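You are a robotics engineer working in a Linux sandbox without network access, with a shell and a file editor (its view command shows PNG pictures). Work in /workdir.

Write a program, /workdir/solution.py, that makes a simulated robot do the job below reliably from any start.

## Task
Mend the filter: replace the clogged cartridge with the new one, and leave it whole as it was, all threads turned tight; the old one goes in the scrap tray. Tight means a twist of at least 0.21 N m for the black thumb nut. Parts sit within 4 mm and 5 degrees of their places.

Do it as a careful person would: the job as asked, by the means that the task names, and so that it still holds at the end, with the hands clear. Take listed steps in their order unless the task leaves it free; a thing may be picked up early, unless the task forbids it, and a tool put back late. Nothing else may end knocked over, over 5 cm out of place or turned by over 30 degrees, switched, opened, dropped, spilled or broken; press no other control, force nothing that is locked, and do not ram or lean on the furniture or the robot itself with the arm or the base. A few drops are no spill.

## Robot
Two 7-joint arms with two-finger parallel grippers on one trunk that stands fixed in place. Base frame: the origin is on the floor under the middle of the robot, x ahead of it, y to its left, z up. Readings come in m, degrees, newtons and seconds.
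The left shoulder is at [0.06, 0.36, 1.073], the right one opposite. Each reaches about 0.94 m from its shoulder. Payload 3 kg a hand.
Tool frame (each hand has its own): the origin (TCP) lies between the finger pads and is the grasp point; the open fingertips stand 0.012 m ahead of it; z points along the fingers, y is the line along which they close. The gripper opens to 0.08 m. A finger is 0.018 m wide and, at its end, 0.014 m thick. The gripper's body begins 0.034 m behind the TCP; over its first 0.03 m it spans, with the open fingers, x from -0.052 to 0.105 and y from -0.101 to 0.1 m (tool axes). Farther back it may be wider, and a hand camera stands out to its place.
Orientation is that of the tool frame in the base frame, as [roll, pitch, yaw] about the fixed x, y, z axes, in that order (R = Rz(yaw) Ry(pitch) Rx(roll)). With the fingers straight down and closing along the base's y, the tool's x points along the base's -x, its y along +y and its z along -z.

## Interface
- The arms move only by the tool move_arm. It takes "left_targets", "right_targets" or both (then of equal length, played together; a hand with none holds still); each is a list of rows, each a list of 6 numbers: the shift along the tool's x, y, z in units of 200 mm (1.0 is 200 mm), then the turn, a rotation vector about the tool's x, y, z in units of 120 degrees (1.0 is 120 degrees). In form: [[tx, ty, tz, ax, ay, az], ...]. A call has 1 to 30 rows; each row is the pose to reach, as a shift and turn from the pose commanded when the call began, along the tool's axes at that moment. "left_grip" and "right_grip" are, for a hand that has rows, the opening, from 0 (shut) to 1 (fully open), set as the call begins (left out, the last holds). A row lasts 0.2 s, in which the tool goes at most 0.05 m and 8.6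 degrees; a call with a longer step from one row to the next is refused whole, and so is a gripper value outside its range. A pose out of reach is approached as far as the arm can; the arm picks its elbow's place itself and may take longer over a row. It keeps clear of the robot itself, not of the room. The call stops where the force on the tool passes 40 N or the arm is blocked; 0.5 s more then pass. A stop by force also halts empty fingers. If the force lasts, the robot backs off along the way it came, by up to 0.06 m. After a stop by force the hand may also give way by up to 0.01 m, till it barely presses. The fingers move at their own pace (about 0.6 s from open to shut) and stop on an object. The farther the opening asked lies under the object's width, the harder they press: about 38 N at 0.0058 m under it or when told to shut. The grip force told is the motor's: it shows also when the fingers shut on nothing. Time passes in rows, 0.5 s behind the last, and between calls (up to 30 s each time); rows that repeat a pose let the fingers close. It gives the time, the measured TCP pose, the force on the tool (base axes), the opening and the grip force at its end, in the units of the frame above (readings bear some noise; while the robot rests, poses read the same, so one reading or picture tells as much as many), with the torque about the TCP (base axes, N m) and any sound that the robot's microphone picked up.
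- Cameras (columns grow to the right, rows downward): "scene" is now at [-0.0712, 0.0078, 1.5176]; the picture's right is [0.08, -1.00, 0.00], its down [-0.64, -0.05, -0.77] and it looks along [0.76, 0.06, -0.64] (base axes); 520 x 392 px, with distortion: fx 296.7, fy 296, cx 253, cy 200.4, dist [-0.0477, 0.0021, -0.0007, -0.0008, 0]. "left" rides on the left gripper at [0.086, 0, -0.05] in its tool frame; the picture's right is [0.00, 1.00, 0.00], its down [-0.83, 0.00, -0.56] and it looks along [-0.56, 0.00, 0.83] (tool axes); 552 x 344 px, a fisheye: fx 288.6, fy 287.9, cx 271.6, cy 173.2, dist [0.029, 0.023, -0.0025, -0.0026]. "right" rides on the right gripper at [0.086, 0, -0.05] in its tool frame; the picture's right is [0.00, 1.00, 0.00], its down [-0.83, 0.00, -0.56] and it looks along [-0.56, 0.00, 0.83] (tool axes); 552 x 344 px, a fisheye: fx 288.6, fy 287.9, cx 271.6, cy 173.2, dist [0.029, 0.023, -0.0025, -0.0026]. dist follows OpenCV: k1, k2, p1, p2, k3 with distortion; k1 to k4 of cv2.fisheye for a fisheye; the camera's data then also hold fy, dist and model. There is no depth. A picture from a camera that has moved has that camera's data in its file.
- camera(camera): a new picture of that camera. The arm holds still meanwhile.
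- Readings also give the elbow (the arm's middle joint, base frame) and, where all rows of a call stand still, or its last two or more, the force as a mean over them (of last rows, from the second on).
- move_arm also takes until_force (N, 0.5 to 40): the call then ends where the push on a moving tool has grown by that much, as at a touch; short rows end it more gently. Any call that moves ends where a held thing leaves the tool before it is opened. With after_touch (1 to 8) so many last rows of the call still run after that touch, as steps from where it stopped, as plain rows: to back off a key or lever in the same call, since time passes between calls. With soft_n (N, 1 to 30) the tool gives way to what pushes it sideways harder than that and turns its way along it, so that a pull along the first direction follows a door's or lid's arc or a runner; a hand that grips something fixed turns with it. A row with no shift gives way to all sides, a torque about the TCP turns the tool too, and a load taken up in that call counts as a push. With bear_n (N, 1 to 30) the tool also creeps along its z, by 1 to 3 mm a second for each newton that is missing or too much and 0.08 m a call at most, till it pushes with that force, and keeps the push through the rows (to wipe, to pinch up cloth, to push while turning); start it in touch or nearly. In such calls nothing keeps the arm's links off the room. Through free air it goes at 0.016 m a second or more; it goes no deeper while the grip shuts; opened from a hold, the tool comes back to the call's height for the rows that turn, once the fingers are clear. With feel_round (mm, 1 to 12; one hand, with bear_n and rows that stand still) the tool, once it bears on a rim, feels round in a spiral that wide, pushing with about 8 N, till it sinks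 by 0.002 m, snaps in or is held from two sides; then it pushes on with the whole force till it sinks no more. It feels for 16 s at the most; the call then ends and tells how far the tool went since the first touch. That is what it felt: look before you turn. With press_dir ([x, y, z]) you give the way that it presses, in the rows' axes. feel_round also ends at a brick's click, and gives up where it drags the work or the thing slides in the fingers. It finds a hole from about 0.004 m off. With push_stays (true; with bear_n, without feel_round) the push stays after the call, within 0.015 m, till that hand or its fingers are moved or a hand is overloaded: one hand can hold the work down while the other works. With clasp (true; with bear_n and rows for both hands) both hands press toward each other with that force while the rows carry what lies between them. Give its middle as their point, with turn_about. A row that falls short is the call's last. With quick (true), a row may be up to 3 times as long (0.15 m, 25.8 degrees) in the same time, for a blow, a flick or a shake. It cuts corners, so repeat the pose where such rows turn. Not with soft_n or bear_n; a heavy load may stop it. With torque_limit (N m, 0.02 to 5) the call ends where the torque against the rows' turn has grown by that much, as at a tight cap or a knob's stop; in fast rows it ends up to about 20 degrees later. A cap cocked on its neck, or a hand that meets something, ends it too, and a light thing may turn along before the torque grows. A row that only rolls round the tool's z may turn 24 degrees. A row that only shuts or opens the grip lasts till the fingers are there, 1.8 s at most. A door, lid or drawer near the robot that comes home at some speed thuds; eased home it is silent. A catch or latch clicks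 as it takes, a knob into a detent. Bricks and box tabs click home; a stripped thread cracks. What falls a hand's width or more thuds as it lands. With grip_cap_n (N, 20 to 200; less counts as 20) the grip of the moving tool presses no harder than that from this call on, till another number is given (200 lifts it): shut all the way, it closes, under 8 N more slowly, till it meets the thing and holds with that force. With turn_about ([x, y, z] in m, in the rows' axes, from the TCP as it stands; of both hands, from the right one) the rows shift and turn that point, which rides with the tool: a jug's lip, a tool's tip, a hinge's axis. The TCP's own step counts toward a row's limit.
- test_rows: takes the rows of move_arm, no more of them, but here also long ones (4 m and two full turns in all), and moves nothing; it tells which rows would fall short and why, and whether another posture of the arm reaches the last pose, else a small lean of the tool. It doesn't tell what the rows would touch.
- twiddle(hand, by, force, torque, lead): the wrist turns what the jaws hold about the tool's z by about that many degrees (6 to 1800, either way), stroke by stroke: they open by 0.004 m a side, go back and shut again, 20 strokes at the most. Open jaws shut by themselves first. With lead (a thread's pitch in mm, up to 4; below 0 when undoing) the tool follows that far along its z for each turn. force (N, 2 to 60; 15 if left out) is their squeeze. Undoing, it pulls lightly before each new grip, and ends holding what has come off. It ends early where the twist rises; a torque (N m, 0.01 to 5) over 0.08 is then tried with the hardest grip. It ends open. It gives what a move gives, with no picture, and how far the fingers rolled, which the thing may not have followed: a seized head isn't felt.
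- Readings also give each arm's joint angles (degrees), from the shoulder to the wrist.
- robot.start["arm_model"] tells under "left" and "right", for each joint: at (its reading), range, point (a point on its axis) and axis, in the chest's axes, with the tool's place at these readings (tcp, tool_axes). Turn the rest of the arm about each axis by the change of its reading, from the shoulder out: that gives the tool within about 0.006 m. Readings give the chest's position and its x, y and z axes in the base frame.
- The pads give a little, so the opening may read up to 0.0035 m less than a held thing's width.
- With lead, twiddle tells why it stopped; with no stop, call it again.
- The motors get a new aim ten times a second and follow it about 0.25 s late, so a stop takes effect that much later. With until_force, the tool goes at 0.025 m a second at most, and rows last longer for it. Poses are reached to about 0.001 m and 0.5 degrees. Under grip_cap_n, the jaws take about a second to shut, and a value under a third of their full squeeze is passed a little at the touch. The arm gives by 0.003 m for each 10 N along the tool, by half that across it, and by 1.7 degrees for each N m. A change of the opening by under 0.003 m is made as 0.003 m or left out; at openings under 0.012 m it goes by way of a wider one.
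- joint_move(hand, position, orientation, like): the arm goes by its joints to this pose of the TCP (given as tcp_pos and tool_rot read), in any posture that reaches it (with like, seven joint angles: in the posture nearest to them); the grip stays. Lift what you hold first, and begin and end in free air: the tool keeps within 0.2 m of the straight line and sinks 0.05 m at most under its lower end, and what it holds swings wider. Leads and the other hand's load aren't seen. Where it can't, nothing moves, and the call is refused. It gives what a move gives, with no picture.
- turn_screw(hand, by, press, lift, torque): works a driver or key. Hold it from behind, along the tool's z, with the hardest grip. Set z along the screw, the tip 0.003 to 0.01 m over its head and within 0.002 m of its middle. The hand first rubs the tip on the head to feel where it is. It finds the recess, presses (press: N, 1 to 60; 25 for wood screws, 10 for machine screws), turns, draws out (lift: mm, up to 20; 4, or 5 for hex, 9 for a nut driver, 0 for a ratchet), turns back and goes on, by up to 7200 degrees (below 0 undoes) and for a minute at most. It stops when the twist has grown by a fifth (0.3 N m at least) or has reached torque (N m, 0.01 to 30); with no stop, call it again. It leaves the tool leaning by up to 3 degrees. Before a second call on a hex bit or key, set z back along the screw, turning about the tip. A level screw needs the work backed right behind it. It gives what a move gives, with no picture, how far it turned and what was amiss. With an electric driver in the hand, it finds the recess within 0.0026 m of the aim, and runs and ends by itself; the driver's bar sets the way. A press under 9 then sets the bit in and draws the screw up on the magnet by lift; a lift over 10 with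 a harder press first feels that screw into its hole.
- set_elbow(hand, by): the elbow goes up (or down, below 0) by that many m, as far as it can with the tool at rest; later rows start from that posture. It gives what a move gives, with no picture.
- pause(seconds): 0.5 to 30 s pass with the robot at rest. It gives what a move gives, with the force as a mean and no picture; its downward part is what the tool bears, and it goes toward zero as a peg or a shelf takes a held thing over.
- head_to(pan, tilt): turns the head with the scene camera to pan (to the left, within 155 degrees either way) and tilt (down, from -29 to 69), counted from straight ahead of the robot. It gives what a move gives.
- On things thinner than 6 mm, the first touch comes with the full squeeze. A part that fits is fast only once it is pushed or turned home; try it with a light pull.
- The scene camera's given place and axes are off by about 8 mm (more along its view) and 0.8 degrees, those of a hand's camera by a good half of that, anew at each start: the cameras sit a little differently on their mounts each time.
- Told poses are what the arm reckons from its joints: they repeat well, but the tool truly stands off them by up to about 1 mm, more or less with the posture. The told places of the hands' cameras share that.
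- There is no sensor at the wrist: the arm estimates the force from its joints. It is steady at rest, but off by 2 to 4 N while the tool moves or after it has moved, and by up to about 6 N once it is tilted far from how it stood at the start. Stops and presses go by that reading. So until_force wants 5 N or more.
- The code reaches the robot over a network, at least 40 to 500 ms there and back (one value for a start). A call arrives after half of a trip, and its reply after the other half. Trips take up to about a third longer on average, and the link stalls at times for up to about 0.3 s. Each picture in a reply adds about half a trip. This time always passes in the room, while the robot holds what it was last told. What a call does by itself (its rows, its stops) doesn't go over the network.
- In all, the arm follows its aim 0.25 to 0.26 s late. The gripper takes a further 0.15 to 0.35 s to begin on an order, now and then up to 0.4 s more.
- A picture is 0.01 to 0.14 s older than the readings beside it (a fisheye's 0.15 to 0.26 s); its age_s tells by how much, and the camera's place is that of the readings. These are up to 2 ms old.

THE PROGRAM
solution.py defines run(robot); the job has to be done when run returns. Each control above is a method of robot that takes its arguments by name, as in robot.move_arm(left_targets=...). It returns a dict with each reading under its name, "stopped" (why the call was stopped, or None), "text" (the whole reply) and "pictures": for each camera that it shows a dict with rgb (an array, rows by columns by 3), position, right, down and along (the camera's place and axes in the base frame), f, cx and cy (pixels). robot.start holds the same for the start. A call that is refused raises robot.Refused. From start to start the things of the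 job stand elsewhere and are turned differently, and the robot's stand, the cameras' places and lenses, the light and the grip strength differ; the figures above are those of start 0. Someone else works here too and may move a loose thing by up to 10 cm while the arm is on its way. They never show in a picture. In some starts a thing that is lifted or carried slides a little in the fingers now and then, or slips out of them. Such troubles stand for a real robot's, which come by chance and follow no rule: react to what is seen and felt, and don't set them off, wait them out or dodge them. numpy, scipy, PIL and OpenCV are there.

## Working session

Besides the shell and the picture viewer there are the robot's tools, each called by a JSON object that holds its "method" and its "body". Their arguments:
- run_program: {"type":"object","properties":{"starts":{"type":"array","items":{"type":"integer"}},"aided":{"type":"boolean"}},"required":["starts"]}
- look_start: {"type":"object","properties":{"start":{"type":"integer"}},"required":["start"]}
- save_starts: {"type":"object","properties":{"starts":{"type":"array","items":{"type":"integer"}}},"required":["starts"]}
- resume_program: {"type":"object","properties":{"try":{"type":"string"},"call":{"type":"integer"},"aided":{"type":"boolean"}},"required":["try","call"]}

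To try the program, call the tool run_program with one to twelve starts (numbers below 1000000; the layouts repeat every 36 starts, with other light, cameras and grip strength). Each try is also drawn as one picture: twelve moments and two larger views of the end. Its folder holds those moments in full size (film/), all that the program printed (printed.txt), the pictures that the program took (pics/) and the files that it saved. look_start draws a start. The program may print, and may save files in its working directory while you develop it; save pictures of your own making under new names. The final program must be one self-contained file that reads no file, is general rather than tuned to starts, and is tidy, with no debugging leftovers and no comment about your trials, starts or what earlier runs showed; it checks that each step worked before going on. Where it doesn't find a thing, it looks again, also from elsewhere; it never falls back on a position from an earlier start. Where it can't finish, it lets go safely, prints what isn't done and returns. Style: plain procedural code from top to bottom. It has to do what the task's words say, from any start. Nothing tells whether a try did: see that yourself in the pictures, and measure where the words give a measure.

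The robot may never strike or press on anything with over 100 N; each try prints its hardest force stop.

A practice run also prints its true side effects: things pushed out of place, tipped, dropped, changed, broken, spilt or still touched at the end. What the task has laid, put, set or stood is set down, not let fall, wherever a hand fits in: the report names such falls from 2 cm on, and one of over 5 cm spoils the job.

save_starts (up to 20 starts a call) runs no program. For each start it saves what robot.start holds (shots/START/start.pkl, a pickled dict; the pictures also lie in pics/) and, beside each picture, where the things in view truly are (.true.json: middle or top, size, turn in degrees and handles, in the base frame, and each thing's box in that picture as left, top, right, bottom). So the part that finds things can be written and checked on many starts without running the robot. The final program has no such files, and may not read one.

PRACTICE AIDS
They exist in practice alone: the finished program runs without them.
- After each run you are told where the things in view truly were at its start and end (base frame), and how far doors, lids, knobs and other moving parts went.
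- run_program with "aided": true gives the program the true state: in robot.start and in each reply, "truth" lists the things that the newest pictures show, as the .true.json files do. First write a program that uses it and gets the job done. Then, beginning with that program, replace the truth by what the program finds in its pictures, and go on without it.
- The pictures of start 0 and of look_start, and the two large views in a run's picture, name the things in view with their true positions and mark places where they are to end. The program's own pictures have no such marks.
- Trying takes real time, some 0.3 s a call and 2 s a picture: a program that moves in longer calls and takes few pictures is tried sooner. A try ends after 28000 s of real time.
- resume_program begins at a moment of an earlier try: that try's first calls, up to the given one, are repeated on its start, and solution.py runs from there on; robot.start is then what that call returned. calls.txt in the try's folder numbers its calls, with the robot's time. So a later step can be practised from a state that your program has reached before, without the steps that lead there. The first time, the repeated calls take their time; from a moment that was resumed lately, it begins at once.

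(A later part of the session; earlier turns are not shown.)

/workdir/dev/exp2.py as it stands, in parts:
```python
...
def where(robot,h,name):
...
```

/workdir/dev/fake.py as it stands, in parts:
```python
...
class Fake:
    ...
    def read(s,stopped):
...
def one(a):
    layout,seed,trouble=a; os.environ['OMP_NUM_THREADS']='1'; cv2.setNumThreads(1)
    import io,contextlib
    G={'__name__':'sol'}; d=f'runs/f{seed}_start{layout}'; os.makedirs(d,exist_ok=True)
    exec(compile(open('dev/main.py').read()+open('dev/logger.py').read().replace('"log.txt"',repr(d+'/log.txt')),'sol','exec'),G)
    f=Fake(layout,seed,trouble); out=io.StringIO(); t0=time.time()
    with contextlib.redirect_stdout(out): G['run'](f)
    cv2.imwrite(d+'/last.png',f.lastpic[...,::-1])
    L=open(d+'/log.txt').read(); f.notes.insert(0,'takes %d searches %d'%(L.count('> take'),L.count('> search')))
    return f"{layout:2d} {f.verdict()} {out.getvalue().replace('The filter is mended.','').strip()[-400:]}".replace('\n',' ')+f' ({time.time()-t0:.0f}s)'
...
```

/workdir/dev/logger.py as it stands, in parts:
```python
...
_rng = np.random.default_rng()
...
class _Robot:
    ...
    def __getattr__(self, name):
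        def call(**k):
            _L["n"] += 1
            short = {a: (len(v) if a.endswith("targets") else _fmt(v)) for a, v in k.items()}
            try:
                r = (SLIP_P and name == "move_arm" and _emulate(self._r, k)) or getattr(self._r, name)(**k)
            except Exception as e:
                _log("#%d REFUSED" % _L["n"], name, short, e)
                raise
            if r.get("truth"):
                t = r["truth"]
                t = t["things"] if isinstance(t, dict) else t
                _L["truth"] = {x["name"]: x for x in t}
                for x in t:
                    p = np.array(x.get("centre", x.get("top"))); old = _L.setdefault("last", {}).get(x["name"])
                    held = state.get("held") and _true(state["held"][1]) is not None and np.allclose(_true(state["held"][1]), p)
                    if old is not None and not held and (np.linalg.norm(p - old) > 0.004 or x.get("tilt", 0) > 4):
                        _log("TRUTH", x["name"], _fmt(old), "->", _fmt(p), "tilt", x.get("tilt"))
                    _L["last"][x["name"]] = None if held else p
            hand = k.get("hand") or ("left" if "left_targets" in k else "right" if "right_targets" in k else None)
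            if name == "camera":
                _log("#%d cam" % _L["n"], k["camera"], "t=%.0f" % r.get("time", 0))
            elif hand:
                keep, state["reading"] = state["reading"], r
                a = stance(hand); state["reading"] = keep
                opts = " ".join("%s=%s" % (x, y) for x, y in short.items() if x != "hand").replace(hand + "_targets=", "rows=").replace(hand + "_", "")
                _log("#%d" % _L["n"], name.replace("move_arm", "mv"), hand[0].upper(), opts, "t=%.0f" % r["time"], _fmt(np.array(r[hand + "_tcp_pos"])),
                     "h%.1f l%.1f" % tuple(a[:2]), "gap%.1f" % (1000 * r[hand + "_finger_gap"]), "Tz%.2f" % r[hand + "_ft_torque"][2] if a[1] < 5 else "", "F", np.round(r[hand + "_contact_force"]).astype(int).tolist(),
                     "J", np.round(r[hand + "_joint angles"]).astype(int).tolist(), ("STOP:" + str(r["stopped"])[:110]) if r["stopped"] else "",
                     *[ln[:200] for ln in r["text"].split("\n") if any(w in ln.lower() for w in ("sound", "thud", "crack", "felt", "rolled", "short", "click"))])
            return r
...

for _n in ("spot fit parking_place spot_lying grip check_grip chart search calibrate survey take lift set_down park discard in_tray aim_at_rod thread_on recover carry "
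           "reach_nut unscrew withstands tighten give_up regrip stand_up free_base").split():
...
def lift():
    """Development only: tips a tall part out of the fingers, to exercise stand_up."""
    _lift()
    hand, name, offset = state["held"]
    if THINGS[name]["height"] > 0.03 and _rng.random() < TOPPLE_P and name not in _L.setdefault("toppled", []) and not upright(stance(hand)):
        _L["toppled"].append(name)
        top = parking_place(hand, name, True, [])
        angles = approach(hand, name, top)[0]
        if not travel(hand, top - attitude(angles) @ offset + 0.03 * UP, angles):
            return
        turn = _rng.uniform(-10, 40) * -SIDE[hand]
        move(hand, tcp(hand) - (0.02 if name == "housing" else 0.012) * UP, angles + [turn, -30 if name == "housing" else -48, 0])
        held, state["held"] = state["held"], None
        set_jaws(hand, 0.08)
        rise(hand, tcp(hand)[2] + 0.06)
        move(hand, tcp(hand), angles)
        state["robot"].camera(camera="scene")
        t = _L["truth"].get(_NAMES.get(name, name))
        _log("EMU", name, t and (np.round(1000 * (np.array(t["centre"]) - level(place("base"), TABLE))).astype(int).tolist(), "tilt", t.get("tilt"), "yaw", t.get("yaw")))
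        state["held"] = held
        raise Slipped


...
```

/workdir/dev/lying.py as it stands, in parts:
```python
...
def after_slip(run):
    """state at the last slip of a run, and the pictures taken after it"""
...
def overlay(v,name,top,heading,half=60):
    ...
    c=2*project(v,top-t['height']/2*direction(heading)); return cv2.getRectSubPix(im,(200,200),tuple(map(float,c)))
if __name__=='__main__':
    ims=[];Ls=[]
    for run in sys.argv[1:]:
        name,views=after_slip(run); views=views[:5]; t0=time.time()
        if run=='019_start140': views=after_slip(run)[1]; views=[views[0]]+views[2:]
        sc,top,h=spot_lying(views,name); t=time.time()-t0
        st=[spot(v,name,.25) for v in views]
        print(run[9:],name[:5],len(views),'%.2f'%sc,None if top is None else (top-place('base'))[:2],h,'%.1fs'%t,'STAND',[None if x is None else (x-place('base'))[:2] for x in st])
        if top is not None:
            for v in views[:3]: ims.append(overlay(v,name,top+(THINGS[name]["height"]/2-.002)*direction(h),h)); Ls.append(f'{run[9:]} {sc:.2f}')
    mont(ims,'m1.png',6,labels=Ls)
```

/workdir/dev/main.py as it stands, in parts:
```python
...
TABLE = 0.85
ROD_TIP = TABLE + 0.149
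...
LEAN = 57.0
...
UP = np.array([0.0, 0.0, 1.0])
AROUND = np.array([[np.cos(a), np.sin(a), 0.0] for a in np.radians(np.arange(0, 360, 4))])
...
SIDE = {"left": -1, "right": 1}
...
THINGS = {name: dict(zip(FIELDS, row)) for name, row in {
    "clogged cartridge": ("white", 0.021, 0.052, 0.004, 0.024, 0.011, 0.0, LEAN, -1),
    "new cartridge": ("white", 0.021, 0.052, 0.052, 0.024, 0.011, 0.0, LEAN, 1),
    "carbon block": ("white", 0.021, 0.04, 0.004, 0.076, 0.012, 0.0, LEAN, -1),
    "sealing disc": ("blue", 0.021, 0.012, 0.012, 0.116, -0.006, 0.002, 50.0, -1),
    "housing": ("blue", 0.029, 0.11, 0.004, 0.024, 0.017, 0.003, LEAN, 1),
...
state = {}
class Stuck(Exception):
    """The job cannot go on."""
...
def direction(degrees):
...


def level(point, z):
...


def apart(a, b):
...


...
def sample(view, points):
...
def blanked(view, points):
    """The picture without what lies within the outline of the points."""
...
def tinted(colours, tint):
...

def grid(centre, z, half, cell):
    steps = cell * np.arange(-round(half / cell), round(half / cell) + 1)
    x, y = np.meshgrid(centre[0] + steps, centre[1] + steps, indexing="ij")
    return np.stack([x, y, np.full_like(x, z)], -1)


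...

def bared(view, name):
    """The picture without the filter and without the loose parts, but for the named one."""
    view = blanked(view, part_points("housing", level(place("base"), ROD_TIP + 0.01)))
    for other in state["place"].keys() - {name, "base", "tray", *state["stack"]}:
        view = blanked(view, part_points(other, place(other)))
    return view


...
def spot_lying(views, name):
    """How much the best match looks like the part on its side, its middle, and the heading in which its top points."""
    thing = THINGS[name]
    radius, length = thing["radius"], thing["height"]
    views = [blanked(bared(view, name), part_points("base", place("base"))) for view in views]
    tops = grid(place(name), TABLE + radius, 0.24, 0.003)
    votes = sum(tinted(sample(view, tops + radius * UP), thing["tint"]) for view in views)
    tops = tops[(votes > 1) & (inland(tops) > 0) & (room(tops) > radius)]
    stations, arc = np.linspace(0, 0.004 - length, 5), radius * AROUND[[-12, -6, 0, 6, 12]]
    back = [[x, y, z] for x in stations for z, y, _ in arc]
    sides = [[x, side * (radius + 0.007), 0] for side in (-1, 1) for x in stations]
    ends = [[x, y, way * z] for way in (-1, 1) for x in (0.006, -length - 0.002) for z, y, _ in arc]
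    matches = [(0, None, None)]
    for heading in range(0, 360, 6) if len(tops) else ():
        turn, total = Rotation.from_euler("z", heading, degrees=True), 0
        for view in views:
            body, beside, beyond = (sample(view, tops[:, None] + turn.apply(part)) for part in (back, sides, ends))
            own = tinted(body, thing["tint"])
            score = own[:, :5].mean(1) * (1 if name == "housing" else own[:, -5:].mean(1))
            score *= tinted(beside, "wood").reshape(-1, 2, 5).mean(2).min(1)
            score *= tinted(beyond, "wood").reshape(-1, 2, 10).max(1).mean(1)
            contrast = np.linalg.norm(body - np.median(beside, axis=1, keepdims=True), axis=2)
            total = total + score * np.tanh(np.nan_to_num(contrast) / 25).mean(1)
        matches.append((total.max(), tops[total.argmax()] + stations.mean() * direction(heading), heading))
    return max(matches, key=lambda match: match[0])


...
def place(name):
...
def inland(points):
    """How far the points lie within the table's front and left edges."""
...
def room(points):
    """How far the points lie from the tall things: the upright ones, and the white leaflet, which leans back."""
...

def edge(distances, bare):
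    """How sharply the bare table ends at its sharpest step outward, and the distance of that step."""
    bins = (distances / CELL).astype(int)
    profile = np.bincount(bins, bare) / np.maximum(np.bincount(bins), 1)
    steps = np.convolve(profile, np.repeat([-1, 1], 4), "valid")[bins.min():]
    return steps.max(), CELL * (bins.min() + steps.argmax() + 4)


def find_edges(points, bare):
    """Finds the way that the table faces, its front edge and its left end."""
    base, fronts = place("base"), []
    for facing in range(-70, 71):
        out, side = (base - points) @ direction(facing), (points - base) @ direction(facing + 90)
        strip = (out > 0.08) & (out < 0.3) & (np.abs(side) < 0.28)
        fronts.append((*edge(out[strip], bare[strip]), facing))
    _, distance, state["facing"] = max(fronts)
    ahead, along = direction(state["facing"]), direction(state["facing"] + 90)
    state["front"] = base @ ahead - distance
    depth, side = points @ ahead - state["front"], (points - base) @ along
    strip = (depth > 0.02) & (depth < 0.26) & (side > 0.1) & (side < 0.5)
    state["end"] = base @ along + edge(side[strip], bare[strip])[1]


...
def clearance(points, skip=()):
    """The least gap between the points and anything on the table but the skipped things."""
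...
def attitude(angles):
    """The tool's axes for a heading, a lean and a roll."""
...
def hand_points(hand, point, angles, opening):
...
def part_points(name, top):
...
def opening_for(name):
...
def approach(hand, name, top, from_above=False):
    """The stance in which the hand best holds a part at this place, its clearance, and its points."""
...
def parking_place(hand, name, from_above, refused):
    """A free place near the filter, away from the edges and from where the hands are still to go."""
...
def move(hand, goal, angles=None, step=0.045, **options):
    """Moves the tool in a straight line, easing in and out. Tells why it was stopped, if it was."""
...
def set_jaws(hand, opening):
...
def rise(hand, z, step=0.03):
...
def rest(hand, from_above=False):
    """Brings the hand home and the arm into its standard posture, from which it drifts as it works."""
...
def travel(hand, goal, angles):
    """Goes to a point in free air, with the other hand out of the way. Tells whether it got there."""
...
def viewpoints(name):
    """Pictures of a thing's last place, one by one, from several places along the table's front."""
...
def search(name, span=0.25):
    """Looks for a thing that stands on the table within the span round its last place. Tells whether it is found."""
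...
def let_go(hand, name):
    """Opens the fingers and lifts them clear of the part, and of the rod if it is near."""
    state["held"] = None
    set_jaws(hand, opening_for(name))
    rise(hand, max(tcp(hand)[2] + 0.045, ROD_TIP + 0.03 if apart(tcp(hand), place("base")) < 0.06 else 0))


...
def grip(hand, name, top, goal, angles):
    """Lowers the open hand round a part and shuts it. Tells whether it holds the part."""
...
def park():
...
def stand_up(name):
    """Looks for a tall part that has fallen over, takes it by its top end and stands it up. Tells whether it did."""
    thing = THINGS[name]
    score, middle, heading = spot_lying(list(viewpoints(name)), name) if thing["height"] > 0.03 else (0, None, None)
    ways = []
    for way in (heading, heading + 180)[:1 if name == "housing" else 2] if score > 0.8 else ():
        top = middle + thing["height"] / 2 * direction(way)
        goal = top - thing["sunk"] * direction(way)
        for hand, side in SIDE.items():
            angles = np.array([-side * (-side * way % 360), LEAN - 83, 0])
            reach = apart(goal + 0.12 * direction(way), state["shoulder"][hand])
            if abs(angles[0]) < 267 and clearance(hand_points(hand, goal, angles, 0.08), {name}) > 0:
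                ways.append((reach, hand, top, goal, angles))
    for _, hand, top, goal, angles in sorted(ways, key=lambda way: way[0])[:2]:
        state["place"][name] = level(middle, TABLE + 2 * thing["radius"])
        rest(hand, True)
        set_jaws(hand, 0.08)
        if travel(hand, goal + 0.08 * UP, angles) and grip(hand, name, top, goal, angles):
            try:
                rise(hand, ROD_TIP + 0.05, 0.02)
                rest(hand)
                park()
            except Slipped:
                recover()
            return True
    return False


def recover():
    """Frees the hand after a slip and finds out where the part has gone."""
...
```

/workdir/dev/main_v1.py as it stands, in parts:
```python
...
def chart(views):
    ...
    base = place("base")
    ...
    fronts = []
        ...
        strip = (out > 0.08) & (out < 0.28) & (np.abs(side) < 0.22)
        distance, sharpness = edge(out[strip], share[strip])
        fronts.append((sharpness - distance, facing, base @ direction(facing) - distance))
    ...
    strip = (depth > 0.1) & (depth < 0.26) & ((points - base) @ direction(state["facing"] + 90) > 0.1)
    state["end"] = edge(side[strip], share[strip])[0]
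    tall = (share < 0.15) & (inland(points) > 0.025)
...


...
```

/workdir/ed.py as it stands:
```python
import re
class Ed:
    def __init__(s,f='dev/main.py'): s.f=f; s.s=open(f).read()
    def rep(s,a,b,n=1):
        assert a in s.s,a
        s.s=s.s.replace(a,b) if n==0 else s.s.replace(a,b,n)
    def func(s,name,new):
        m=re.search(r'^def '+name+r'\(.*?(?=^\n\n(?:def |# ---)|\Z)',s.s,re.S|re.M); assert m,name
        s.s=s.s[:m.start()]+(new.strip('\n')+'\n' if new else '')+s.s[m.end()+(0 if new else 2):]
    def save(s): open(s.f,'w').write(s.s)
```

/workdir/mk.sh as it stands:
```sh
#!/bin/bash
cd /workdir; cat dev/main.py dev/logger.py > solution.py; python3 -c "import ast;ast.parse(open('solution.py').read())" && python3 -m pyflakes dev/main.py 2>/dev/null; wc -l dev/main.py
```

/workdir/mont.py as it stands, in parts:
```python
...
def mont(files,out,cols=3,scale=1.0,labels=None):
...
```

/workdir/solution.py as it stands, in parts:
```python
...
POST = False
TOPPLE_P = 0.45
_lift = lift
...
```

```bash
cd /workdir && python3 lg.py 021_start8 v 150 330 | grep -v "= spot\|= fit\|parking_place" | cut -c1-130 | awk '/carry new/{f=1} f' | head -40; cat > dev/lying2.py <<'EOF'
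import sys; sys.path.insert(0,'dev')
from lying import *
ims=[];Ls=[]
for run in sys.argv[1:]:
    name,views=after_slip(run); views=views[-10:-5]
    l=[l for l in open(f'runs/{run}/log.txt') if 'EMU' in l][-1]; m=re.search(r'\(\[(.*?)\].*yaw., (\S+)\)',l); c=level(place('base')+np.array(eval(m[1]))/1000,TABLE+THINGS[name]['radius']); h=float(m[2])+90
    for v in views[:3]: ims.append(overlay(v,name,c+(THINGS[name]['height']/2-.002)*direction(h),h)); Ls.append(run[9:])
mont(ims,'m1.png',6,labels=Ls)
EOF
python3 dev/lying2.py 021_start10 021_start25 021_start3 021_start17 021_start1 021_start19 021_start21 021_start5
```

```text
> carry new thread_on #206 t631
 > take new 0.015 #206 t631
  TRUTH old [0.7480 0.1640 0.8800] -> [0.7480 0.1640 0.8800] tilt 180 #206 t631
  TRUTH old [0.7480 0.1640 0.8800] -> [0.7480 0.1640 0.8800] tilt 180 #207 t637
  TRUTH old [0.7480 0.1640 0.8800] -> [0.7480 0.1640 0.8800] tilt 180 #208 t640
  TRUTH old [0.7480 0.1640 0.8800] -> [0.7480 0.1640 0.8800] tilt 180 #209 t641
  TRUTH old [0.7480 0.1640 0.8800] -> [0.7480 0.1640 0.8800] tilt 180 #210 t644
  TRUTH old [0.7480 0.1640 0.8800] -> [0.7480 0.1640 0.8800] tilt 180 #210 t644
  > grip right new [0.6602 -0.1971 0.9020] [0.6602 -0.1971 0.8910] [-11.8502 57.0000 0.0000] #212 t644
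   TRUTH old [0.7480 0.1640 0.8800] -> [0.7480 0.1640 0.8800] tilt 180 #212 t644
   TRUTH old [0.7480 0.1640 0.8800] -> [0.7480 0.1640 0.8800] tilt 180 #213 t647
   TRUTH old [0.7480 0.1640 0.8800] -> [0.7480 0.1640 0.8800] tilt 180 #214 t650
  < grip True
 < take True
  TRUTH old [0.7480 0.1640 0.8800] -> [0.7480 0.1640 0.8800] tilt 180 #215 t652
 TRUTH old [0.7480 0.1640 0.8800] -> [0.7480 0.1640 0.8800] tilt 180 #216 t653
 TRUTH old [0.7480 0.1640 0.8800] -> [0.7480 0.1640 0.8800] tilt 180 #217 t655
 TRUTH old [0.7480 0.1640 0.8800] -> [0.7480 0.1640 0.8800] tilt 180 #218 t658
 TRUTH new [0.6530 -0.1830 0.8700] -> [0.6530 -0.1830 0.8700] tilt 90 #219 t660
 TRUTH old [0.7480 0.1640 0.8800] -> [0.7480 0.1640 0.8800] tilt 180 #219 t660
 TRUTH new [0.6530 -0.1830 0.8700] -> [0.6530 -0.1830 0.8700] tilt 90 #220 t661
 TRUTH old [0.7480 0.1640 0.8800] -> [0.7480 0.1640 0.8800] tilt 180 #220 t661
 TRUTH new [0.6530 -0.1830 0.8700] -> [0.6530 -0.1830 0.8700] tilt 90 #221 t664
 TRUTH old [0.7480 0.1640 0.8800] -> [0.7480 0.1640 0.8800] tilt 180 #221 t664
 EMU new ([-64,-133,20],'tilt',90,'yaw',59.0) #222 t664
 > recover #222 t664
  TRUTH new [0.6530 -0.1830 0.8700] -> [0.6530 -0.1830 0.8700] tilt 90 #222 t664
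  TRUTH old [0.7480 0.1640 0.8800] -> [0.7480 0.1640 0.8800] tilt 180 #222 t664
  TRUTH new [0.6530 -0.1830 0.8700] -> [0.6530 -0.1830 0.8700] tilt 90 #223 t666
  TRUTH old [0.7480 0.1640 0.8800] -> [0.7480 0.1640 0.8800] tilt 180 #223 t666
  TRUTH new [0.6530 -0.1830 0.8700] -> [0.6530 -0.1830 0.8700] tilt 90 #224 t667
  TRUTH old [0.7480 0.1640 0.8800] -> [0.7480 0.1640 0.8800] tilt 180 #224 t667
  TRUTH new [0.6530 -0.1830 0.8700] -> [0.6530 -0.1830 0.8700] tilt 90 #224 t667
  TRUTH old [0.7480 0.1640 0.8800] -> [0.7480 0.1640 0.8800] tilt 180 #224 t667
  > search new #226 t667
   TRUTH new [0.6530 -0.1830 0.8700] -> [0.6530 -0.1830 0.8700] tilt 90 #226 t667
   TRUTH old [0.7480 0.1640 0.8800] -> [0.7480 0.1640 0.8800] tilt 180 #226 t667
   TRUTH new [0.6530 -0.1830 0.8700] -> [0.6530 -0.1830 0.8700] tilt 90 #227 t671
   TRUTH old [0.7480 0.1640 0.8800] -> [0.7480 0.1640 0.8800] tilt 180 #227 t671
   TRUTH new [0.6530 -0.1830 0.8700] -> [0.6530 -0.1830 0.8700] tilt 90 #227 t671
```

View /workdir/m1.png

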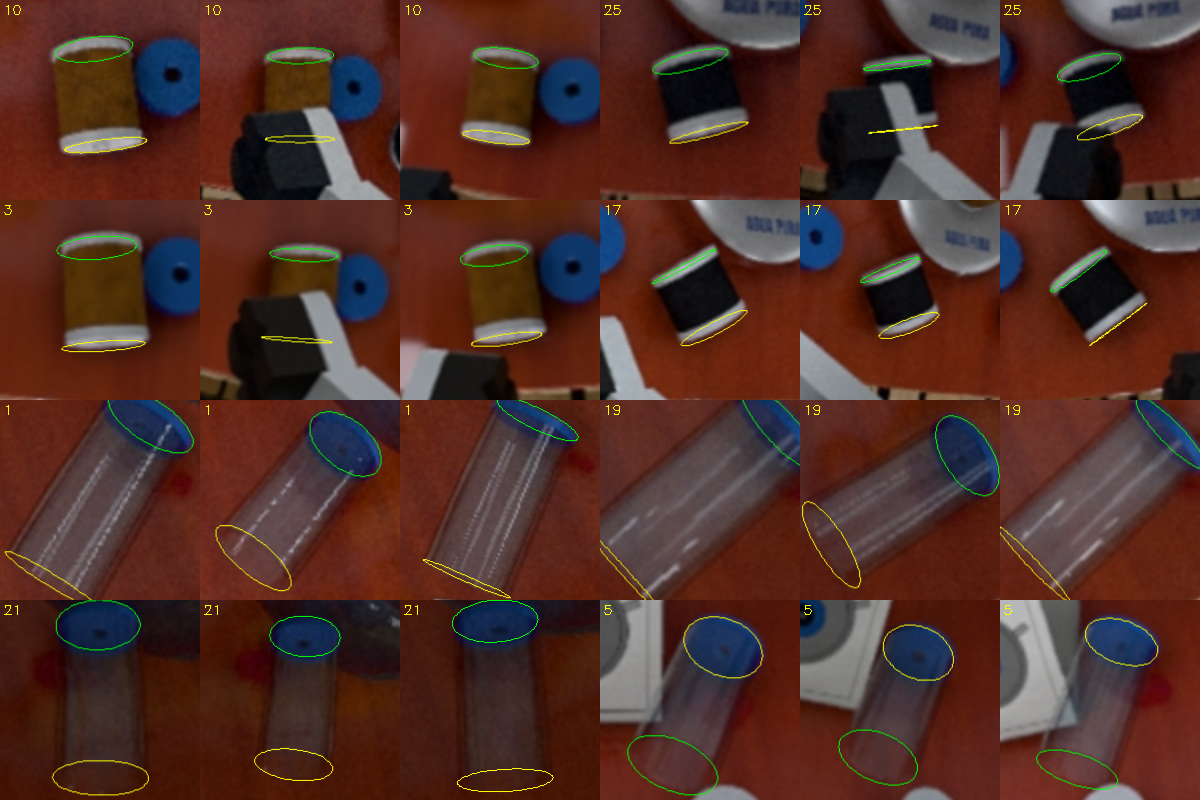

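```bash
cd /workdir && python3 lg.py 021_start8 n 236 312 | grep -v "TRUTH old\|parking_place\|= spot new None\|^ *#[0-9]* cam \w* *$" | grep -v "tilt 90$" | cut -c1-140 | awk '/stand_up/{f=1} f' | sed -n '12,62p'
```

```text
   #262 joint_move R position=(0.480,-0.440,1.110) orientation=(180.000,0.000,180.000) like=(-8,-23,-2,136) t=731 [0.4802 -0.4401 1.1098] h-
   #263 mv R rows=1 grip=1.000 t=733 [0.4801 -0.4401 1.1097] h-180.2 l0.1 gap79.8 Tz-0.10 F [-1,-1,-2]
   #264 mv R rows=12 t=736 [0.6394 -0.1732 0.9514] h-209.9 l-25.9 gap79.8 Tz-0.14 F [0,-2,-1]
   > grip right new [0.6311 -0.1686 0.8710] [0.6406 -0.1741 0.8710] [-210.0000 -26.0000 0.0000]
    #265 mv R rows=1 t=737 [0.6412 -0.1745 0.9517] h-209.9 l-26.4 gap79.8 Tz-0.21 F [1,-2,-2]
    #266 mv R rows=3 uf=14 t=741 [0.6404 -0.1732 0.8706] h-209.9 l-25.9 gap79.8 Tz-0.09 F [2,-1,0]
    #267 mv R rows=1 t=742 [0.6403 -0.1749 0.8717] h-209.9 l-25.9 gap79.8 Tz-0.14 F [0,-1,-1]
    #268 mv R rows=1 t=743 [0.6411 -0.1739 0.8706] h-209.9 l-25.9 gap79.8 Tz-0.16 F [1,-2,-1]
    #269 mv R rows=1 grip=0.000 t=745 [0.6410 -0.1740 0.8707] h-210.0 l-25.7 gap41.6 Tz-0.19 F [0,-2,-1]
   < grip True
   #270 mv R rows=14 t=749 [0.6402 -0.1738 1.0487] h-210.0 l-25.7 gap41.6 Tz-0.16 F [1,-2,-1]
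   #271 mv R rows=20 t=754 [0.4785 -0.4394 1.1100] h-180.2 l-0.3 gap41.6 Tz-0.15 F [0,0,-2]
   #272 joint_move R position=(0.520,-0.440,1.110) orientation=(180.000,-57.000,-36.000) like=(-9,-29,-1,154) t=758 [0.5199 -0.4403 1.1095] 
   > park
    > set_down [0.6573 -0.1854 0.9020] 0.009
     #273 mv R rows=21 t=764 [0.6536 -0.1840 0.9219] h-10.6 l56.8 gap41.6  F [1,-2,-2]
     #274 mv R rows=2 uf=9 t=766 [0.6561 -0.1847 0.8945] h-10.4 l56.9 gap41.3  F [0,-2,-1] STOP:r2 force
     #275 mv R rows=1 uf=9 t=767 [0.6559 -0.1854 0.8943] h-11.2 l57.1 gap41.3  F [-1,-2,0] STOP:r1 force
     #276 mv R rows=1 uf=9 t=769 [0.6561 -0.1850 0.8943] h-10.4 l57.0 gap41.3  F [0,-1,1] STOP:r1 force
     #277 mv R rows=1 grip=0.800 t=770 [0.6561 -0.1850 0.8943] h-10.4 l57.0 gap64.5  F [0,-1,0]
     #278 mv R rows=3 t=771 [0.6557 -0.1859 0.9387] h-10.4 l56.9 gap64.5  F [1,-2,-2]
    < set_down True
   < park True
  < stand_up True
 > take new 0.015
  #279 mv R rows=12 t=775 [0.5209 -0.4404 1.1091] h-35.9 l56.9 gap64.5  F [2,-2,-2]
  #280 mv R rows=1 grip=0.800 t=776 [0.5203 -0.4408 1.1091] h-36.0 l56.9 gap64.5  F [1,-3,-2]
  #281 mv R rows=12 t=779 [0.6577 -0.1837 0.9382] h-10.9 l57.2 gap64.5  F [1,-1,-1]
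  #283 cam right   = spot new [0.6510 -0.1824 0.9020] err(-3.0 1.6)
  > grip right new [0.6510 -0.1824 0.9020] [0.6510 -0.1824 0.8910] [-10.6290 57.0000 0.0000]
   #284 mv R rows=1 t=782 [0.6507 -0.1829 0.9380] h-10.9 l57.2 gap64.5  F [0,-1,-2]
   #285 mv R rows=2 uf=14 t=785 [0.6507 -0.1817 0.8915] h-10.2 l56.8 gap64.5  F [0,-2,-1]
   #286 mv R rows=1 t=786 [0.6517 -0.1830 0.8903] h-10.2 l56.8 gap64.5  F [0,-1,-1]
   #287 mv R rows=1 t=787 [0.6508 -0.1820 0.8918] h-11.1 l57.2 gap64.5  F [1,-2,-1]
   #288 mv R rows=1 grip=0.000 t=789 [0.6507 -0.1821 0.8919] h-11.2 l57.3 gap41.3  F [1,-3,2]
  < grip True
 < take True
 > lift
  #289 mv R rows=3 t=790 [0.6505 -0.1822 0.9138] h-11.1 l57.3 gap42.6  F [1,-2,-1]
 > thread_on
  > aim_at_rod [-13.7684 57.0000 0.0000]
   #290 mv R rows=13 t=792 [0.6515 -0.1821 0.9168] h-11.1 l57.2 gap0.0  F [0,-1,0] STOP:r1 the held thing left the tooleasured one
  ! aim_at_rod Slipped()
 ! thread_on Slipped()
 > recover
  #291 mv R rows=1 grip=0.800 t=794 [0.6513 -0.1821 0.9169] h-11.1 l57.2 gap64.2  F [0,-1,-1]
  TRUTH new [0.6450 -0.1800 0.8760] -> [0.6450 -0.1800 0.8760] tilt 180
  #292 mv R rows=3 t=796 [0.6513 -0.1818 0.9616] h-11.0 l57.1 gap64.2  F [1,-2,-2]
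  TRUTH new [0.6450 -0.1800 0.8760] -> [0.6450 -0.1800 0.8760] tilt 180
  TRUTH new [0.6450 -0.1800 0.8760] -> [0.6450 -0.1800 0.8760] tilt 180
  #294 cam right   = spot new [0.6453 -0.1794 0.9020] err(0.3 0.6)
```

```bash
cd /workdir && cat > t.py <<'EOF'
from ed import Ed
e=Ed()
e.rep('''            score *= tinted(beside, "wood").reshape(-1, 2, 5).mean(2).min(1)
            score *= tinted(beyond, "wood").reshape(-1, 2, 10).max(1).mean(1)
            contrast = np.linalg.norm(body - np.median(beside, axis=1, keepdims=True), axis=2)
''','''            score *= bare(beside).reshape(-1, 2, 5).mean(2).min(1) * bare(beyond).reshape(-1, 2, 10).max(1).mean(1)
            contrast = np.linalg.norm(body - np.fmax.reduce(beside, axis=1, keepdims=True), axis=2)
''')
e.rep('''def grid(centre''','''def bare(colours):
    """How likely it is that each of the colours shows the bare table."""
    return np.where(np.isnan(colours[..., 0]), 0.7, tinted(colours, "wood"))


def grid(centre''')
e.rep('def edge(distances, bare):','def edge(distances, share):')
e.rep('np.bincount(bins, bare)','np.bincount(bins, share)')
e.rep('def find_edges(points, bare):','def find_edges(points, share):')
e.rep('edge(out[strip], bare[strip])','edge(out[strip], share[strip])')
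e.rep('edge(side[strip], bare[strip])','edge(side[strip], share[strip])')
e.rep('def bared(view','def unhindered(view')
e.rep('bared(view','unhindered(view',0)
e.rep('unhindered','without_others',0)
e.rep('''        goal = top - thing["sunk"] * direction(way)
''','''        goal = top - 0.01 * direction(way) + 0.004 * UP
''')
e.rep('hand_points(hand, goal, angles, 0.08), {name}) > 0:','hand_points(hand, goal, angles, opening_for(name)), {name}) > 0:')
e.rep('''        set_jaws(hand, 0.08)
        if travel''','''        set_jaws(hand, opening_for(name))
        if travel''')
e.save()
s=open('dev/lying.py').read()
s=s[:s.index("if __name__")]+'''if __name__=='__main__':
    for run in sys.argv[1:]:
        name,views=after_slip(run); t0=time.time()
        views=[views[0]]+views[2:] if run=='019_start140' else views[-10:-5] if run.startswith('021') else views[:5]
        sc,top,h=spot_lying(views,name); t=time.time()-t0
        emu=[l for l in open(f'runs/{run}/log.txt') if 'EMU' in l]
        g=[]
        if top is not None:
            for way in (h,h+180)[:1 if name=='housing' else 2]:
                goal=top+(THINGS[name]['height']/2-.01)*direction(way)+.004*UP
                g.append([round(1000*clearance(hand_points('right',goal,np.array([way,l,0]),opening_for(name)),{name})) for l in (-26,-15,0)])
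        print(run[9:],name[:5],len(views),'%.2f'%sc,None if top is None else (top-place('base'))[:2],h,'%.1fs'%t,g,emu and emu[-1][emu[-1].rindex('(['):-1])
'''
open('dev/lying.py','w').write(s)
EOF
python3 t.py; python3 -m pyflakes dev/main.py; python3 dev/lying.py 019_start140 020_start7 020_start20 020_start27 020_start9 020_start4 020_start33 020_start24 020_start2 021_start{10,25,3,17,1,19,21,5}
```

```text
140 new c 6 2.18 [ 0.008 -0.122] 60 11.9s [[-11, -4, -4], [-27, -28, -24]] []
7 housi 5 2.70 [ 0.013 -0.138] 312 1.1s [[-28, -20, -8]] ([14, -140, 29], 'tilt', 90)
20 housi 5 2.48 [ 0.091 -0.27 ] 102 1.1s [[-24, -24, -24]] ([79, -166, 29], 'tilt', 90)
27 housi 5 1.28 [ 0.039 -0.163] 54 0.9s [[-36, -32, -23]] ([93, -62, 29], 'tilt', 90)
9 carbo 5 0.71 [-0.014  0.299] 246 8.0s [[-13, -16, -18], [-6, -4, -2]] ([-137, 61, 20], 'tilt', 90)
4 housi 2 0.00 None None 0.0s [] ([-1, -41, 157], 'tilt', 46)
33 housi 5 0.00 None None 0.1s [] ([-1, -2, 100], 'tilt', 7)
24 carbo 5 0.56 [0.107 0.114] 180 10.1s [[-6, -7, -2], [-76, -76, -76]] []
2 clogg 4 0.57 [0.068 0.005] 216 4.9s [[-26, -26, -22], [-86, -76, -52]] ([0, 0, 50], 'tilt', 0)
10 clogg 5 1.94 [-0.09   0.146] 12 6.6s [[-3, -2, 2], [4, 7, 2]] ([-90, 147, 20], 'tilt', 90, 'yaw', -84.0)
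25 carbo 5 0.55 [0.106 0.111] 180 6.8s [[-7, -10, -4], [-84, -84, -80]] ([-95, 33, 20], 'tilt', 90, 'yaw', -73.0)
3 clogg 5 1.74 [-0.089  0.143] 192 6.9s [[5, 7, 2], [-3, -2, 2]] ([-93, 147, 20], 'tilt', 90, 'yaw', -82.0)
17 carbo 5 2.96 [-0.088  0.058] 210 5.9s [[0, 1, 3], [-10, -13, -11]] ([-90, 57, 20], 'tilt', 90, 'yaw', -59.0)
1 housi 5 3.32 [-0.012 -0.289] 312 1.1s [[-129, -89, -71]] ([-10, -289, 29], 'tilt', 90, 'yaw', -141.0)
19 housi 5 4.11 [-0.073 -0.359] 288 0.9s [[-72, -59, -37]] ([-74, -359, 29], 'tilt', 90, 'yaw', -161.0)
21 housi 5 1.76 [-0.058 -0.372] 12 0.9s [[-95, -82, -60]] ([-37, -357, 28], 'tilt', 90, 'yaw', -111.0)
5 housi 5 1.67 [ 0.171 -0.274] 132 1.7s [[-64, -63, -62]] ([96, -207, 29], 'tilt', 90, 'yaw', 68.0)
python3.13: No module named pyflakes
```

```bash
cd /workdir && sed -i 's/for way in (h,h+180)\[:1 if name==.housing. else 2\]:/for way in (h,h+180):/; s/goal=top+(THINGS\[name\]\[.height.\]\/2-.01)\*direction(way)+.004\*UP/goal=top+.006*UP/; s/for l in (-26,-15,0)/for l in (0,20)/' dev/lying.py; python3 dev/lying.py 019_start140 020_start7 020_start20 020_start27 021_start{10,25,3,17,1,19,21,5}; python3 - <<'EOF'
import sys; sys.path.insert(0,'/workdir/dev')
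import os; os.chdir('/workdir')
from lying import *
name,views=after_slip('019_start140'); print({k:(place(k)-place('base'))[:2] for k in state['place']})
EOF
```

```text
140 new c 6 2.18 [ 0.008 -0.122] 60 12.1s [[-18, -28], [-18, -4]] []
7 housi 5 2.70 [ 0.013 -0.138] 312 1.3s [[9, 6], [9, 7]] ([14, -140, 29], 'tilt', 90)
20 housi 5 2.48 [ 0.091 -0.27 ] 102 1.2s [[-24, -81], [-47, -28]] ([79, -166, 29], 'tilt', 90)
27 housi 5 1.28 [ 0.039 -0.163] 54 1.0s [[8, 12], [8, -8]] ([93, -62, 29], 'tilt', 90)
10 clogg 5 1.94 [-0.09   0.146] 12 7.1s [[6, 1], [6, 1]] ([-90, 147, 20], 'tilt', 90, 'yaw', -84.0)
25 carbo 5 0.55 [0.106 0.111] 180 7.2s [[-12, -44], [-68, -24]] ([-95, 33, 20], 'tilt', 90, 'yaw', -73.0)
3 clogg 5 1.74 [-0.089  0.143] 192 6.9s [[6, 1], [6, 1]] ([-93, 147, 20], 'tilt', 90, 'yaw', -82.0)
17 carbo 5 2.96 [-0.088  0.058] 210 5.7s [[-4, -11], [-4, -6]] ([-90, 57, 20], 'tilt', 90, 'yaw', -59.0)
1 housi 5 3.32 [-0.012 -0.289] 312 1.1s [[-28, -4], [34, -59]] ([-10, -289, 29], 'tilt', 90, 'yaw', -141.0)
19 housi 5 4.11 [-0.073 -0.359] 288 1.2s [[-4, 14], [6, -29]] ([-74, -359, 29], 'tilt', 90, 'yaw', -161.0)
21 housi 5 1.76 [-0.058 -0.372] 12 0.8s [[-22, -6], [-20, -49]] ([-37, -357, 28], 'tilt', 90, 'yaw', -111.0)
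5 housi 5 1.67 [ 0.171 -0.274] 132 1.9s [[-50, -56], [-50, -52]] ([96, -207, 29], 'tilt', 90, 'yaw', 68.0)
{'base': array([0., 0.]), 'clogged cartridge': array([0.033, 0.214]), 'carbon block': array([-0.105,  0.06 ]), 'sealing disc': array([-0.06,  0.12]), 'housing': array([ 0.075, -0.21 ]), 'thumb nut': array([-0.06 , -0.106]), 'tray': array([0.035, 0.215]), 'new cartridge': array([-0.025, -0.089])}
```

```bash
cd /workdir && cat > t2.py <<'EOF'
import sys; sys.path.insert(0,'dev')
from lying import *
name,views=after_slip('021_start25'); views=views[-10:-5]
thing=THINGS[name]; radius,length=thing['radius'],thing['height']
h=17; top=level(place('base')+[-.095,.033,0],TABLE+radius)+.018*direction(h)
stations, arc = np.linspace(0, 0.004 - length, 5), radius * AROUND[[-12, -6, 0, 6, 12]]
back = [[x, y, z] for x in stations for z, y, _ in arc]
sides = [[x, side * (radius + 0.007), 0] for side in (-1, 1) for x in stations]
ends = [[x, y, way * z] for way in (-1, 1) for x in (0.006, -length - 0.002) for z, y, _ in arc]
turn=Rotation.from_euler('z',h,degrees=True)
print(room(top),inland(top))
for v in views:
    v=blanked(without_others(v,name),part_points('base',place('base')))
    body,beside,beyond=(sample(v,top[None,None]+turn.apply(p)) for p in (back,sides,ends))
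    own=tinted(body,'white'); print(own[0,:5]*1,own[0,-5:]*1,bare(beside)[0],bare(beyond).reshape(2,10).max(0).mean(),body[0,2],body[0,-3],beside[0,2])
EOF
python3 t2.py
```

```text
0.2 0.07021348560733465
[1 1 1 1 1] [1 1 1 1 1] [0.7 0.  0.  1.  1.  1.  1.  1.  1.  1. ] 0.67 [120.036 123.59  126.944] [120.758 120.825 125.392] [45.649  9.381  8.18 ]
[0 1 1 1 1] [0 1 1 1 0] [0.7 0.  1.  1.  1.  1.  1.  0.  0.  0. ] 0.33999999999999997 [106.941 109.109 113.989] [132.312 138.41  142.9  ] [56.552 13.21   8.221]
[1 1 1 1 1] [1 1 1 1 0] [0. 0. 0. 0. 0. 1. 1. 1. 0. 0.] 0.6 [126.775 128.85  134.909] [119.851 120.998 124.994] [35.913  6.463  3.251]
[0 1 1 1 1] [0 0 0 0 0] [0.7 1.  0.7 0.7 0.7 0.  0.  0.7 0.7 0.7] 0.79 [94.883 99.875 99.832] [nan nan nan] [nan nan nan]
[1 1 1 1 0] [1 1 1 1 0] [0. 0. 0. 0. 0. 1. 1. 1. 1. 1.] 0.8 [127.224 131.969 137.195] [162.56  163.952 170.516] [17.558  1.556  1.531]
```

```bash
cd /workdir && cat > t.py <<'EOF'
from ed import Ed
e=Ed()
e.rep('''    """How likely it is that each of the colours shows the bare table."""
    return np.where(np.isnan(colours[..., 0]), 0.7, tinted(colours, "wood"))''','''    """How likely it is that each of the colours shows the bare table, be it in a shadow."""
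    return np.where(np.isnan(colours[..., 0]), 0.7, tinted(3 * colours, "wood"))''')
e.func('stand_up','''
def lying_grasp(hand, name, middle, heading, turn, lean, shift):
    """The grasp point and stance for a lying part, and their clearance, which is below zero out of the arm's reach."""
    goal = middle + shift * direction(heading) + 0.005 * UP
    angles = np.array([-SIDE[hand] * (-SIDE[hand] * (heading + turn) % 360), lean, 0])
    reach = apart(goal - 0.27 * attitude(angles)[:, 2], state["shoulder"][hand])
    gap = clearance(hand_points(hand, goal, angles, opening_for(name)), {name})
    return goal, angles, min(gap, 0.1 * (0.77 - reach)) if abs(angles[0]) < 267 else -1


def take_lying(name, middle, heading, grasps):
    """Lifts a lying part by the roomiest of the grasps. Gives the grasp if it holds the part."""
    ways = [(hand, grasp, *lying_grasp(hand, name, middle, heading, *grasp)) for hand in SIDE for grasp in grasps]
    hand, grasp, goal, angles, gap = max(ways, key=lambda way: way[-1])
    if gap > 0:
        rest(hand, True)
        set_jaws(hand, opening_for(name))
        top = middle + THINGS[name]["height"] / 2 * direction(heading)
        if travel(hand, goal + 0.08 * UP, angles) and grip(hand, name, top, goal, angles):
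            rise(hand, ROD_TIP + 0.05)
            return grasp
    return None


def lay_aside(grasp, by_its_end):
    """Lays the held part down where it has most room, with its top toward the robot."""
    hand, name, _ = state["held"]
    thing, heading = THINGS[name], -200 * SIDE[hand]
    axis = np.linspace(-0.5, 0.5, 5)[:, None] * thing["height"] * direction(heading)
    spots = grid(place("base"), TABLE + thing["radius"], 0.36, 0.02).reshape(-1, 3)
    spots = spots[(inland(spots[:, None] + axis).min(1) > 0.03) & (room(spots) > 0.05)]
    gaps = [min(clearance(middle + axis - thing["radius"] * UP, {name}) - thing["radius"] - 0.015,
                *(lying_grasp(hand, name, middle, heading, *way)[2] for way in (grasp, by_its_end))) for middle in spots]
    middle = spots[np.argmax(gaps)]
    goal, angles, _ = lying_grasp(hand, name, middle, heading, *grasp)
    if max(gaps) < 0 or not travel(hand, level(goal, ROD_TIP + 0.05), angles):
        raise Stuck(f"there is no room to stand the {name} up")
    move(hand, goal, angles, until_force=8)
    state["place"][name] = level(middle, TABLE + 2 * thing["radius"])
    let_go(hand, name)


def stand_up(name):
    """Stands up a tall part that has fallen over, first laying it where there is room. Tells whether it did."""
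    end = THINGS[name]["height"] / 2 - 0.01
    by_its_end = [(0, LEAN - 83, end), (180, LEAN - 83, -end)][:1 if name == "housing" else 2]
    anywhere = [(turn, lean, shift) for turn in (0, 180) for lean in (-20, 0, 20) for shift in (-end, 0, end)]
    for _ in range(3 if end > 0.005 else 0):
        score, middle, heading = spot_lying(list(viewpoints(name)), name)
        if score < 0.9:
            break
        state["place"][name] = level(middle, TABLE + 2 * THINGS[name]["radius"])
        try:
            if take_lying(name, middle, heading, by_its_end):
                rest(state["held"][0])
                return park()
            grasp = take_lying(name, middle, heading, anywhere)
            if grasp:
                lay_aside(grasp, by_its_end[0])
        except Slipped:
            recover()
            return True
    return False
''')
e.rep('''def take_lying(name, middle, heading, grasps):
    """Lifts a lying part by the roomiest of the grasps. Gives the grasp if it holds the part."""''','''def take_lying(name, middle, heading, grasps):
    """Lifts a lying part by the roomiest of the grasps (turn, lean, shift). Gives that grasp if it holds the part."""''')
e.rep('''        top = middle + THINGS[name]["height"] / 2 * direction(heading)
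        if travel(hand, goal + 0.08''','''        top = middle + THINGS[name]["height"] / 2 * direction(heading + grasp[0])
        if travel(hand, goal + 0.08''')
e.save()
e=Ed('dev/logger.py')
e.rep('spot_lying grip','spot_lying take_lying lay_aside grip')
e.rep('(np.linalg.norm(p - old) > 0.004 or x.get("tilt", 0) > 4)','np.linalg.norm(p - old) > 0.004')
e.rep('''        top = parking_place(hand, name, True, [])
''','''        top = parking_place(hand, name, True, [])
        for _ in range(200):
            t = level(place("base") + _rng.uniform(0.11, 0.2) * direction(state["facing"] + 180 + _rng.uniform(10, 110) * (1 if hand == "right" else -1)), top[2])
            if inland(t) > 0.05 and clearance(part_points(name, t), {name}) > 0.012 and approach(hand, name, t)[1] > 0.008:
                top = t
                break
''')
e.save()
EOF
python3 t.py; awk 'length>120' dev/main.py; cat > t2.py <<'EOF'
import sys; sys.path.insert(0,'dev')
from lying import *
import main
for run in sys.argv[1:]:
    name,views=after_slip(run)
    views=[views[0]]+views[2:] if run=='019_start140' else views[-10:-5] if run.startswith('021') else views[:5]
    sc,middle,heading=spot_lying(views,name)
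    if sc<.9: print(run,'%.2f'%sc); continue
    end = THINGS[name]["height"] / 2 - 0.01
    by_its_end = [(0, LEAN - 83, end), (180, LEAN - 83, -end)][:1 if name == "housing" else 2]
    anywhere = [(turn, lean, shift) for turn in (0, 180) for lean in (-20, 0, 20) for shift in (-end, 0, end)]
    out=[]
    for grasps in by_its_end,anywhere:
        ways = [(hand, grasp, *lying_grasp(hand, name, middle, heading, *grasp)) for hand in SIDE for grasp in grasps]
        hand, grasp, goal, angles, gap = max(ways, key=lambda way: way[-1]); out.append((hand,np.round(grasp,3).tolist(),round(1000*gap)))
    t0=time.time()
    thing, h = THINGS[name], -200 * SIDE[hand]
    axis = np.linspace(-0.5, 0.5, 5)[:, None] * thing["height"] * direction(h)
    spots = grid(place("base"), TABLE + thing["radius"], 0.36, 0.02).reshape(-1, 3)
    spots = spots[(inland(spots[:, None] + axis).min(1) > 0.03) & (room(spots) > 0.05)]
    gaps = [min(clearance(m + axis - thing["radius"] * UP, {name}) - thing["radius"] - 0.015, *(lying_grasp(hand, name, m, h, *way)[2] for way in (grasp, by_its_end[0]))) for m in spots]
    print(run,name[:5],'%.2f'%sc,(middle-place('base'))[:2],heading,out,'lay',(spots[np.argmax(gaps)]-place('base'))[:2],round(1000*max(gaps)),'%.1fs'%(time.time()-t0))
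EOF
python3 t2.py 019_start140 020_start{7,20,27,9,24,2} 021_start{10,25,3,17,1,19,21,5}
```

```text
                *(lying_grasp(hand, name, middle, heading, *way)[2] for way in (grasp, by_its_end))) for middle in spots]
019_start140 new c 2.18 [ 0.008 -0.122] 60 [('left', [0.0, -26.0, 0.016], -11), ('right', [180.0, 0.0, 0.016], -2)] lay [-0.08 -0.32] 20 0.6s
020_start7 housi 2.70 [ 0.013 -0.138] 312 [('right', [0.0, -26.0, 0.045], -28), ('right', [0.0, 20.0, 0.045], 8)] lay [-0.06 -0.3 ] 13 0.5s
020_start20 housi 2.48 [ 0.091 -0.27 ] 102 [('left', [0.0, -26.0, 0.045], -24), ('right', [0.0, -20.0, -0.045], -13)] lay [-0.06 -0.3 ] 16 0.6s
020_start27 housi 1.31 [ 0.039 -0.163] 54 [('left', [0.0, -26.0, 0.045], -36), ('right', [180.0, -20.0, -0.045], 14)] lay [-0.06 -0.24] 3 0.6s
020_start9 0.71
020_start24 0.56
020_start2 0.57
021_start10 clogg 2.43 [-0.09   0.145] 6 [('left', [180.0, -26.0, -0.016], 9), ('left', [180.0, -20.0, -0.016], 11)] lay [-0.1   0.26] 10 0.7s
021_start25 carbo 1.80 [-0.095  0.032] 12 [('left', [180.0, -26.0, -0.01], 17), ('left', [0.0, 20.0, -0.01], 18)] lay [-0.08  0.26] 5 0.7s
021_start3 clogg 2.11 [-0.092  0.144] 186 [('left', [0.0, -26.0, 0.016], 12), ('left', [0.0, -20.0, 0.016], 12)] lay [-0.1   0.26] 19 0.7s
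021_start17 carbo 3.73 [-0.089  0.059] 216 [('left', [0.0, -26.0, 0.01], -1), ('right', [0.0, -20.0, 0.01], -1)] lay [-0.08 -0.34] 29 0.6s
021_start1 housi 3.32 [-0.012 -0.289] 312 [('right', [0.0, -26.0, 0.045], -129), ('right', [0.0, 20.0, -0.045], 20)] lay [-0.06 -0.22] 4 0.6s
021_start19 housi 4.11 [-0.073 -0.359] 288 [('right', [0.0, -26.0, 0.045], -72), ('right', [0.0, 20.0, -0.045], 21)] lay [-0.06 -0.24] -4 0.6s
021_start21 housi 2.00 [-0.042 -0.322] 312 [('right', [0.0, -26.0, 0.045], -136), ('right', [0.0, 20.0, -0.045], 24)] lay [-0.06 -0.22] 4 0.6s
021_start5 housi 1.67 [ 0.171 -0.274] 132 [('left', [0.0, -26.0, 0.045], -64), ('left', [0, 0, 0], -50)] lay [-0.06 -0.16] 1 0.6s
```

```bash
cd /workdir && cat > t.py <<'EOF'
from ed import Ed
e=Ed()
e.rep('''    return goal, angles, min(gap, 0.1 * (0.77 - reach)) if abs(angles[0]) < 267 else -1''','''    return goal, angles, min(gap, 0.02) - 0.01 * (reach - 0.6) if reach < 0.77 and abs(angles[0]) < 267 else -1''')
e.rep('''    if gap > 0:
        rest(hand, True)''','''    if gap > -0.004:
        rest(hand, True)''')
e.rep('''    gaps = [min(clearance(middle + axis - thing["radius"] * UP, {name}) - thing["radius"] - 0.015,
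                *(lying_grasp(hand, name, middle, heading, *way)[2] for way in (grasp, by_its_end))) for middle in spots]
''','''    gaps = np.min([[clearance(middle + axis - thing["radius"] * UP, {name}) - thing["radius"] - 0.005,
                    lying_grasp(hand, name, middle, heading, *grasp)[2],
                    lying_grasp(hand, name, middle, heading, *by_its_end)[2]] for middle in spots], axis=1)
''')
e.rep('for lean in (-20, 0, 20)','for lean in (-12, 0, 12)')
e.rep('''and their clearance, which is below zero out of the arm's reach."""''','''and their clearance, which is -1 out of the arm's reach."""''')
e.save()
EOF
python3 t.py; awk 'length>120' dev/main.py; ./mk.sh; sed -i 's/^TOPPLE_P = 0$/TOPPLE_P = 0.35/' solution.py; python3 lg.py f3_start29 v | grep -v "parking_place" | sed -n '28,75p' | cut -c1-120
```

```text
1150 dev/main.py
 = spot tray [0.7990 0.2600 0.8760]
 = spot tray [0.8180 0.2600 0.8760]
 = spot tray [0.8010 0.2600 0.8760]
 = spot tray [0.8010 0.2590 0.8760]
 = spot tray [0.7990 0.2600 0.8760]
 = spot tray [0.8010 0.2590 0.8760]
 = spot tray [0.8010 0.2600 0.8760]
 = spot tray [0.8010 0.2600 0.8760]
 = spot new [0.7427 -0.0770 0.9020]
 = spot new [0.7430 -0.0772 0.9020]
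 = spot new [0.7429 -0.0768 0.9020]
 = spot new [0.7431 -0.0768 0.9020]
 = spot new None
 = spot new None
 = spot new [0.7430 -0.0770 0.9020]
 = spot new None
 = spot new None
 = spot new None
 > chart (view,view,view,view) #36 t48
 < chart {'left': [-2.3,4.5,-3.8,-3.3,1.5,-3.7],'right': [-0.1,-2.7,0.0,-1.4,-6.0,3.8]} [0.7660 0.0500 0.8675] 0 0.614 0
> unscrew left #36 t48
 > reach_nut left 1.002 #36 t48
  = spot base [0.7659 0.0501 0.8675]
  = spot base [0.7661 0.0500 0.8675]
  = fit base [0.7661 0.0500 0.8675]
 #54 twiddle L by=-900 force=25 torque=0.700 lead=-1.250 t=355 [0.7660 0.0500 1.0100] h90.0 l0.0 gap31.0 Tz0.00 F [0,0,0
 > park #56 t358
  > set_down [0.6610 0.0050 0.8680] 0.009 #56 t358
   #59 mv L rows=2 uf=9 t=366 [0.6610 0.0050 0.8645] h176.0 l0.0 gap31.0 Tz0.00 F [0,0,0] STOP:force
  < set_down True
 < park True
> carry housing park #61 t368
 > take housing 0.015 #61 t368
  = spot base [0.7659 0.0501 0.8675]
  > grip right housing [0.7659 0.0501 0.9840] [0.7629 0.0499 0.9670] [3.1356 57.0000 0.0000] #66 t378
  < grip True
 < take True
 > park #70 t389
  > set_down [0.8109 -0.1449 0.9600] 0.009 #70 t389
   #73 mv R rows=2 uf=9 t=396 [0.8079 -0.1444 0.9425] h-11.1 l57.0 gap56.0  F [0,0,0] STOP:force
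  < set_down True
 < park True
> carry disc park #75 t398
 > take disc 0.015 #75 t398
  = spot base [0.7659 0.0500 0.8675]
  > grip left disc [0.7659 0.0500 0.9780] [0.7639 0.0499 0.9840] [3.3062 50.0000 0.0000] #81 t410
  < grip True
 < take True
```

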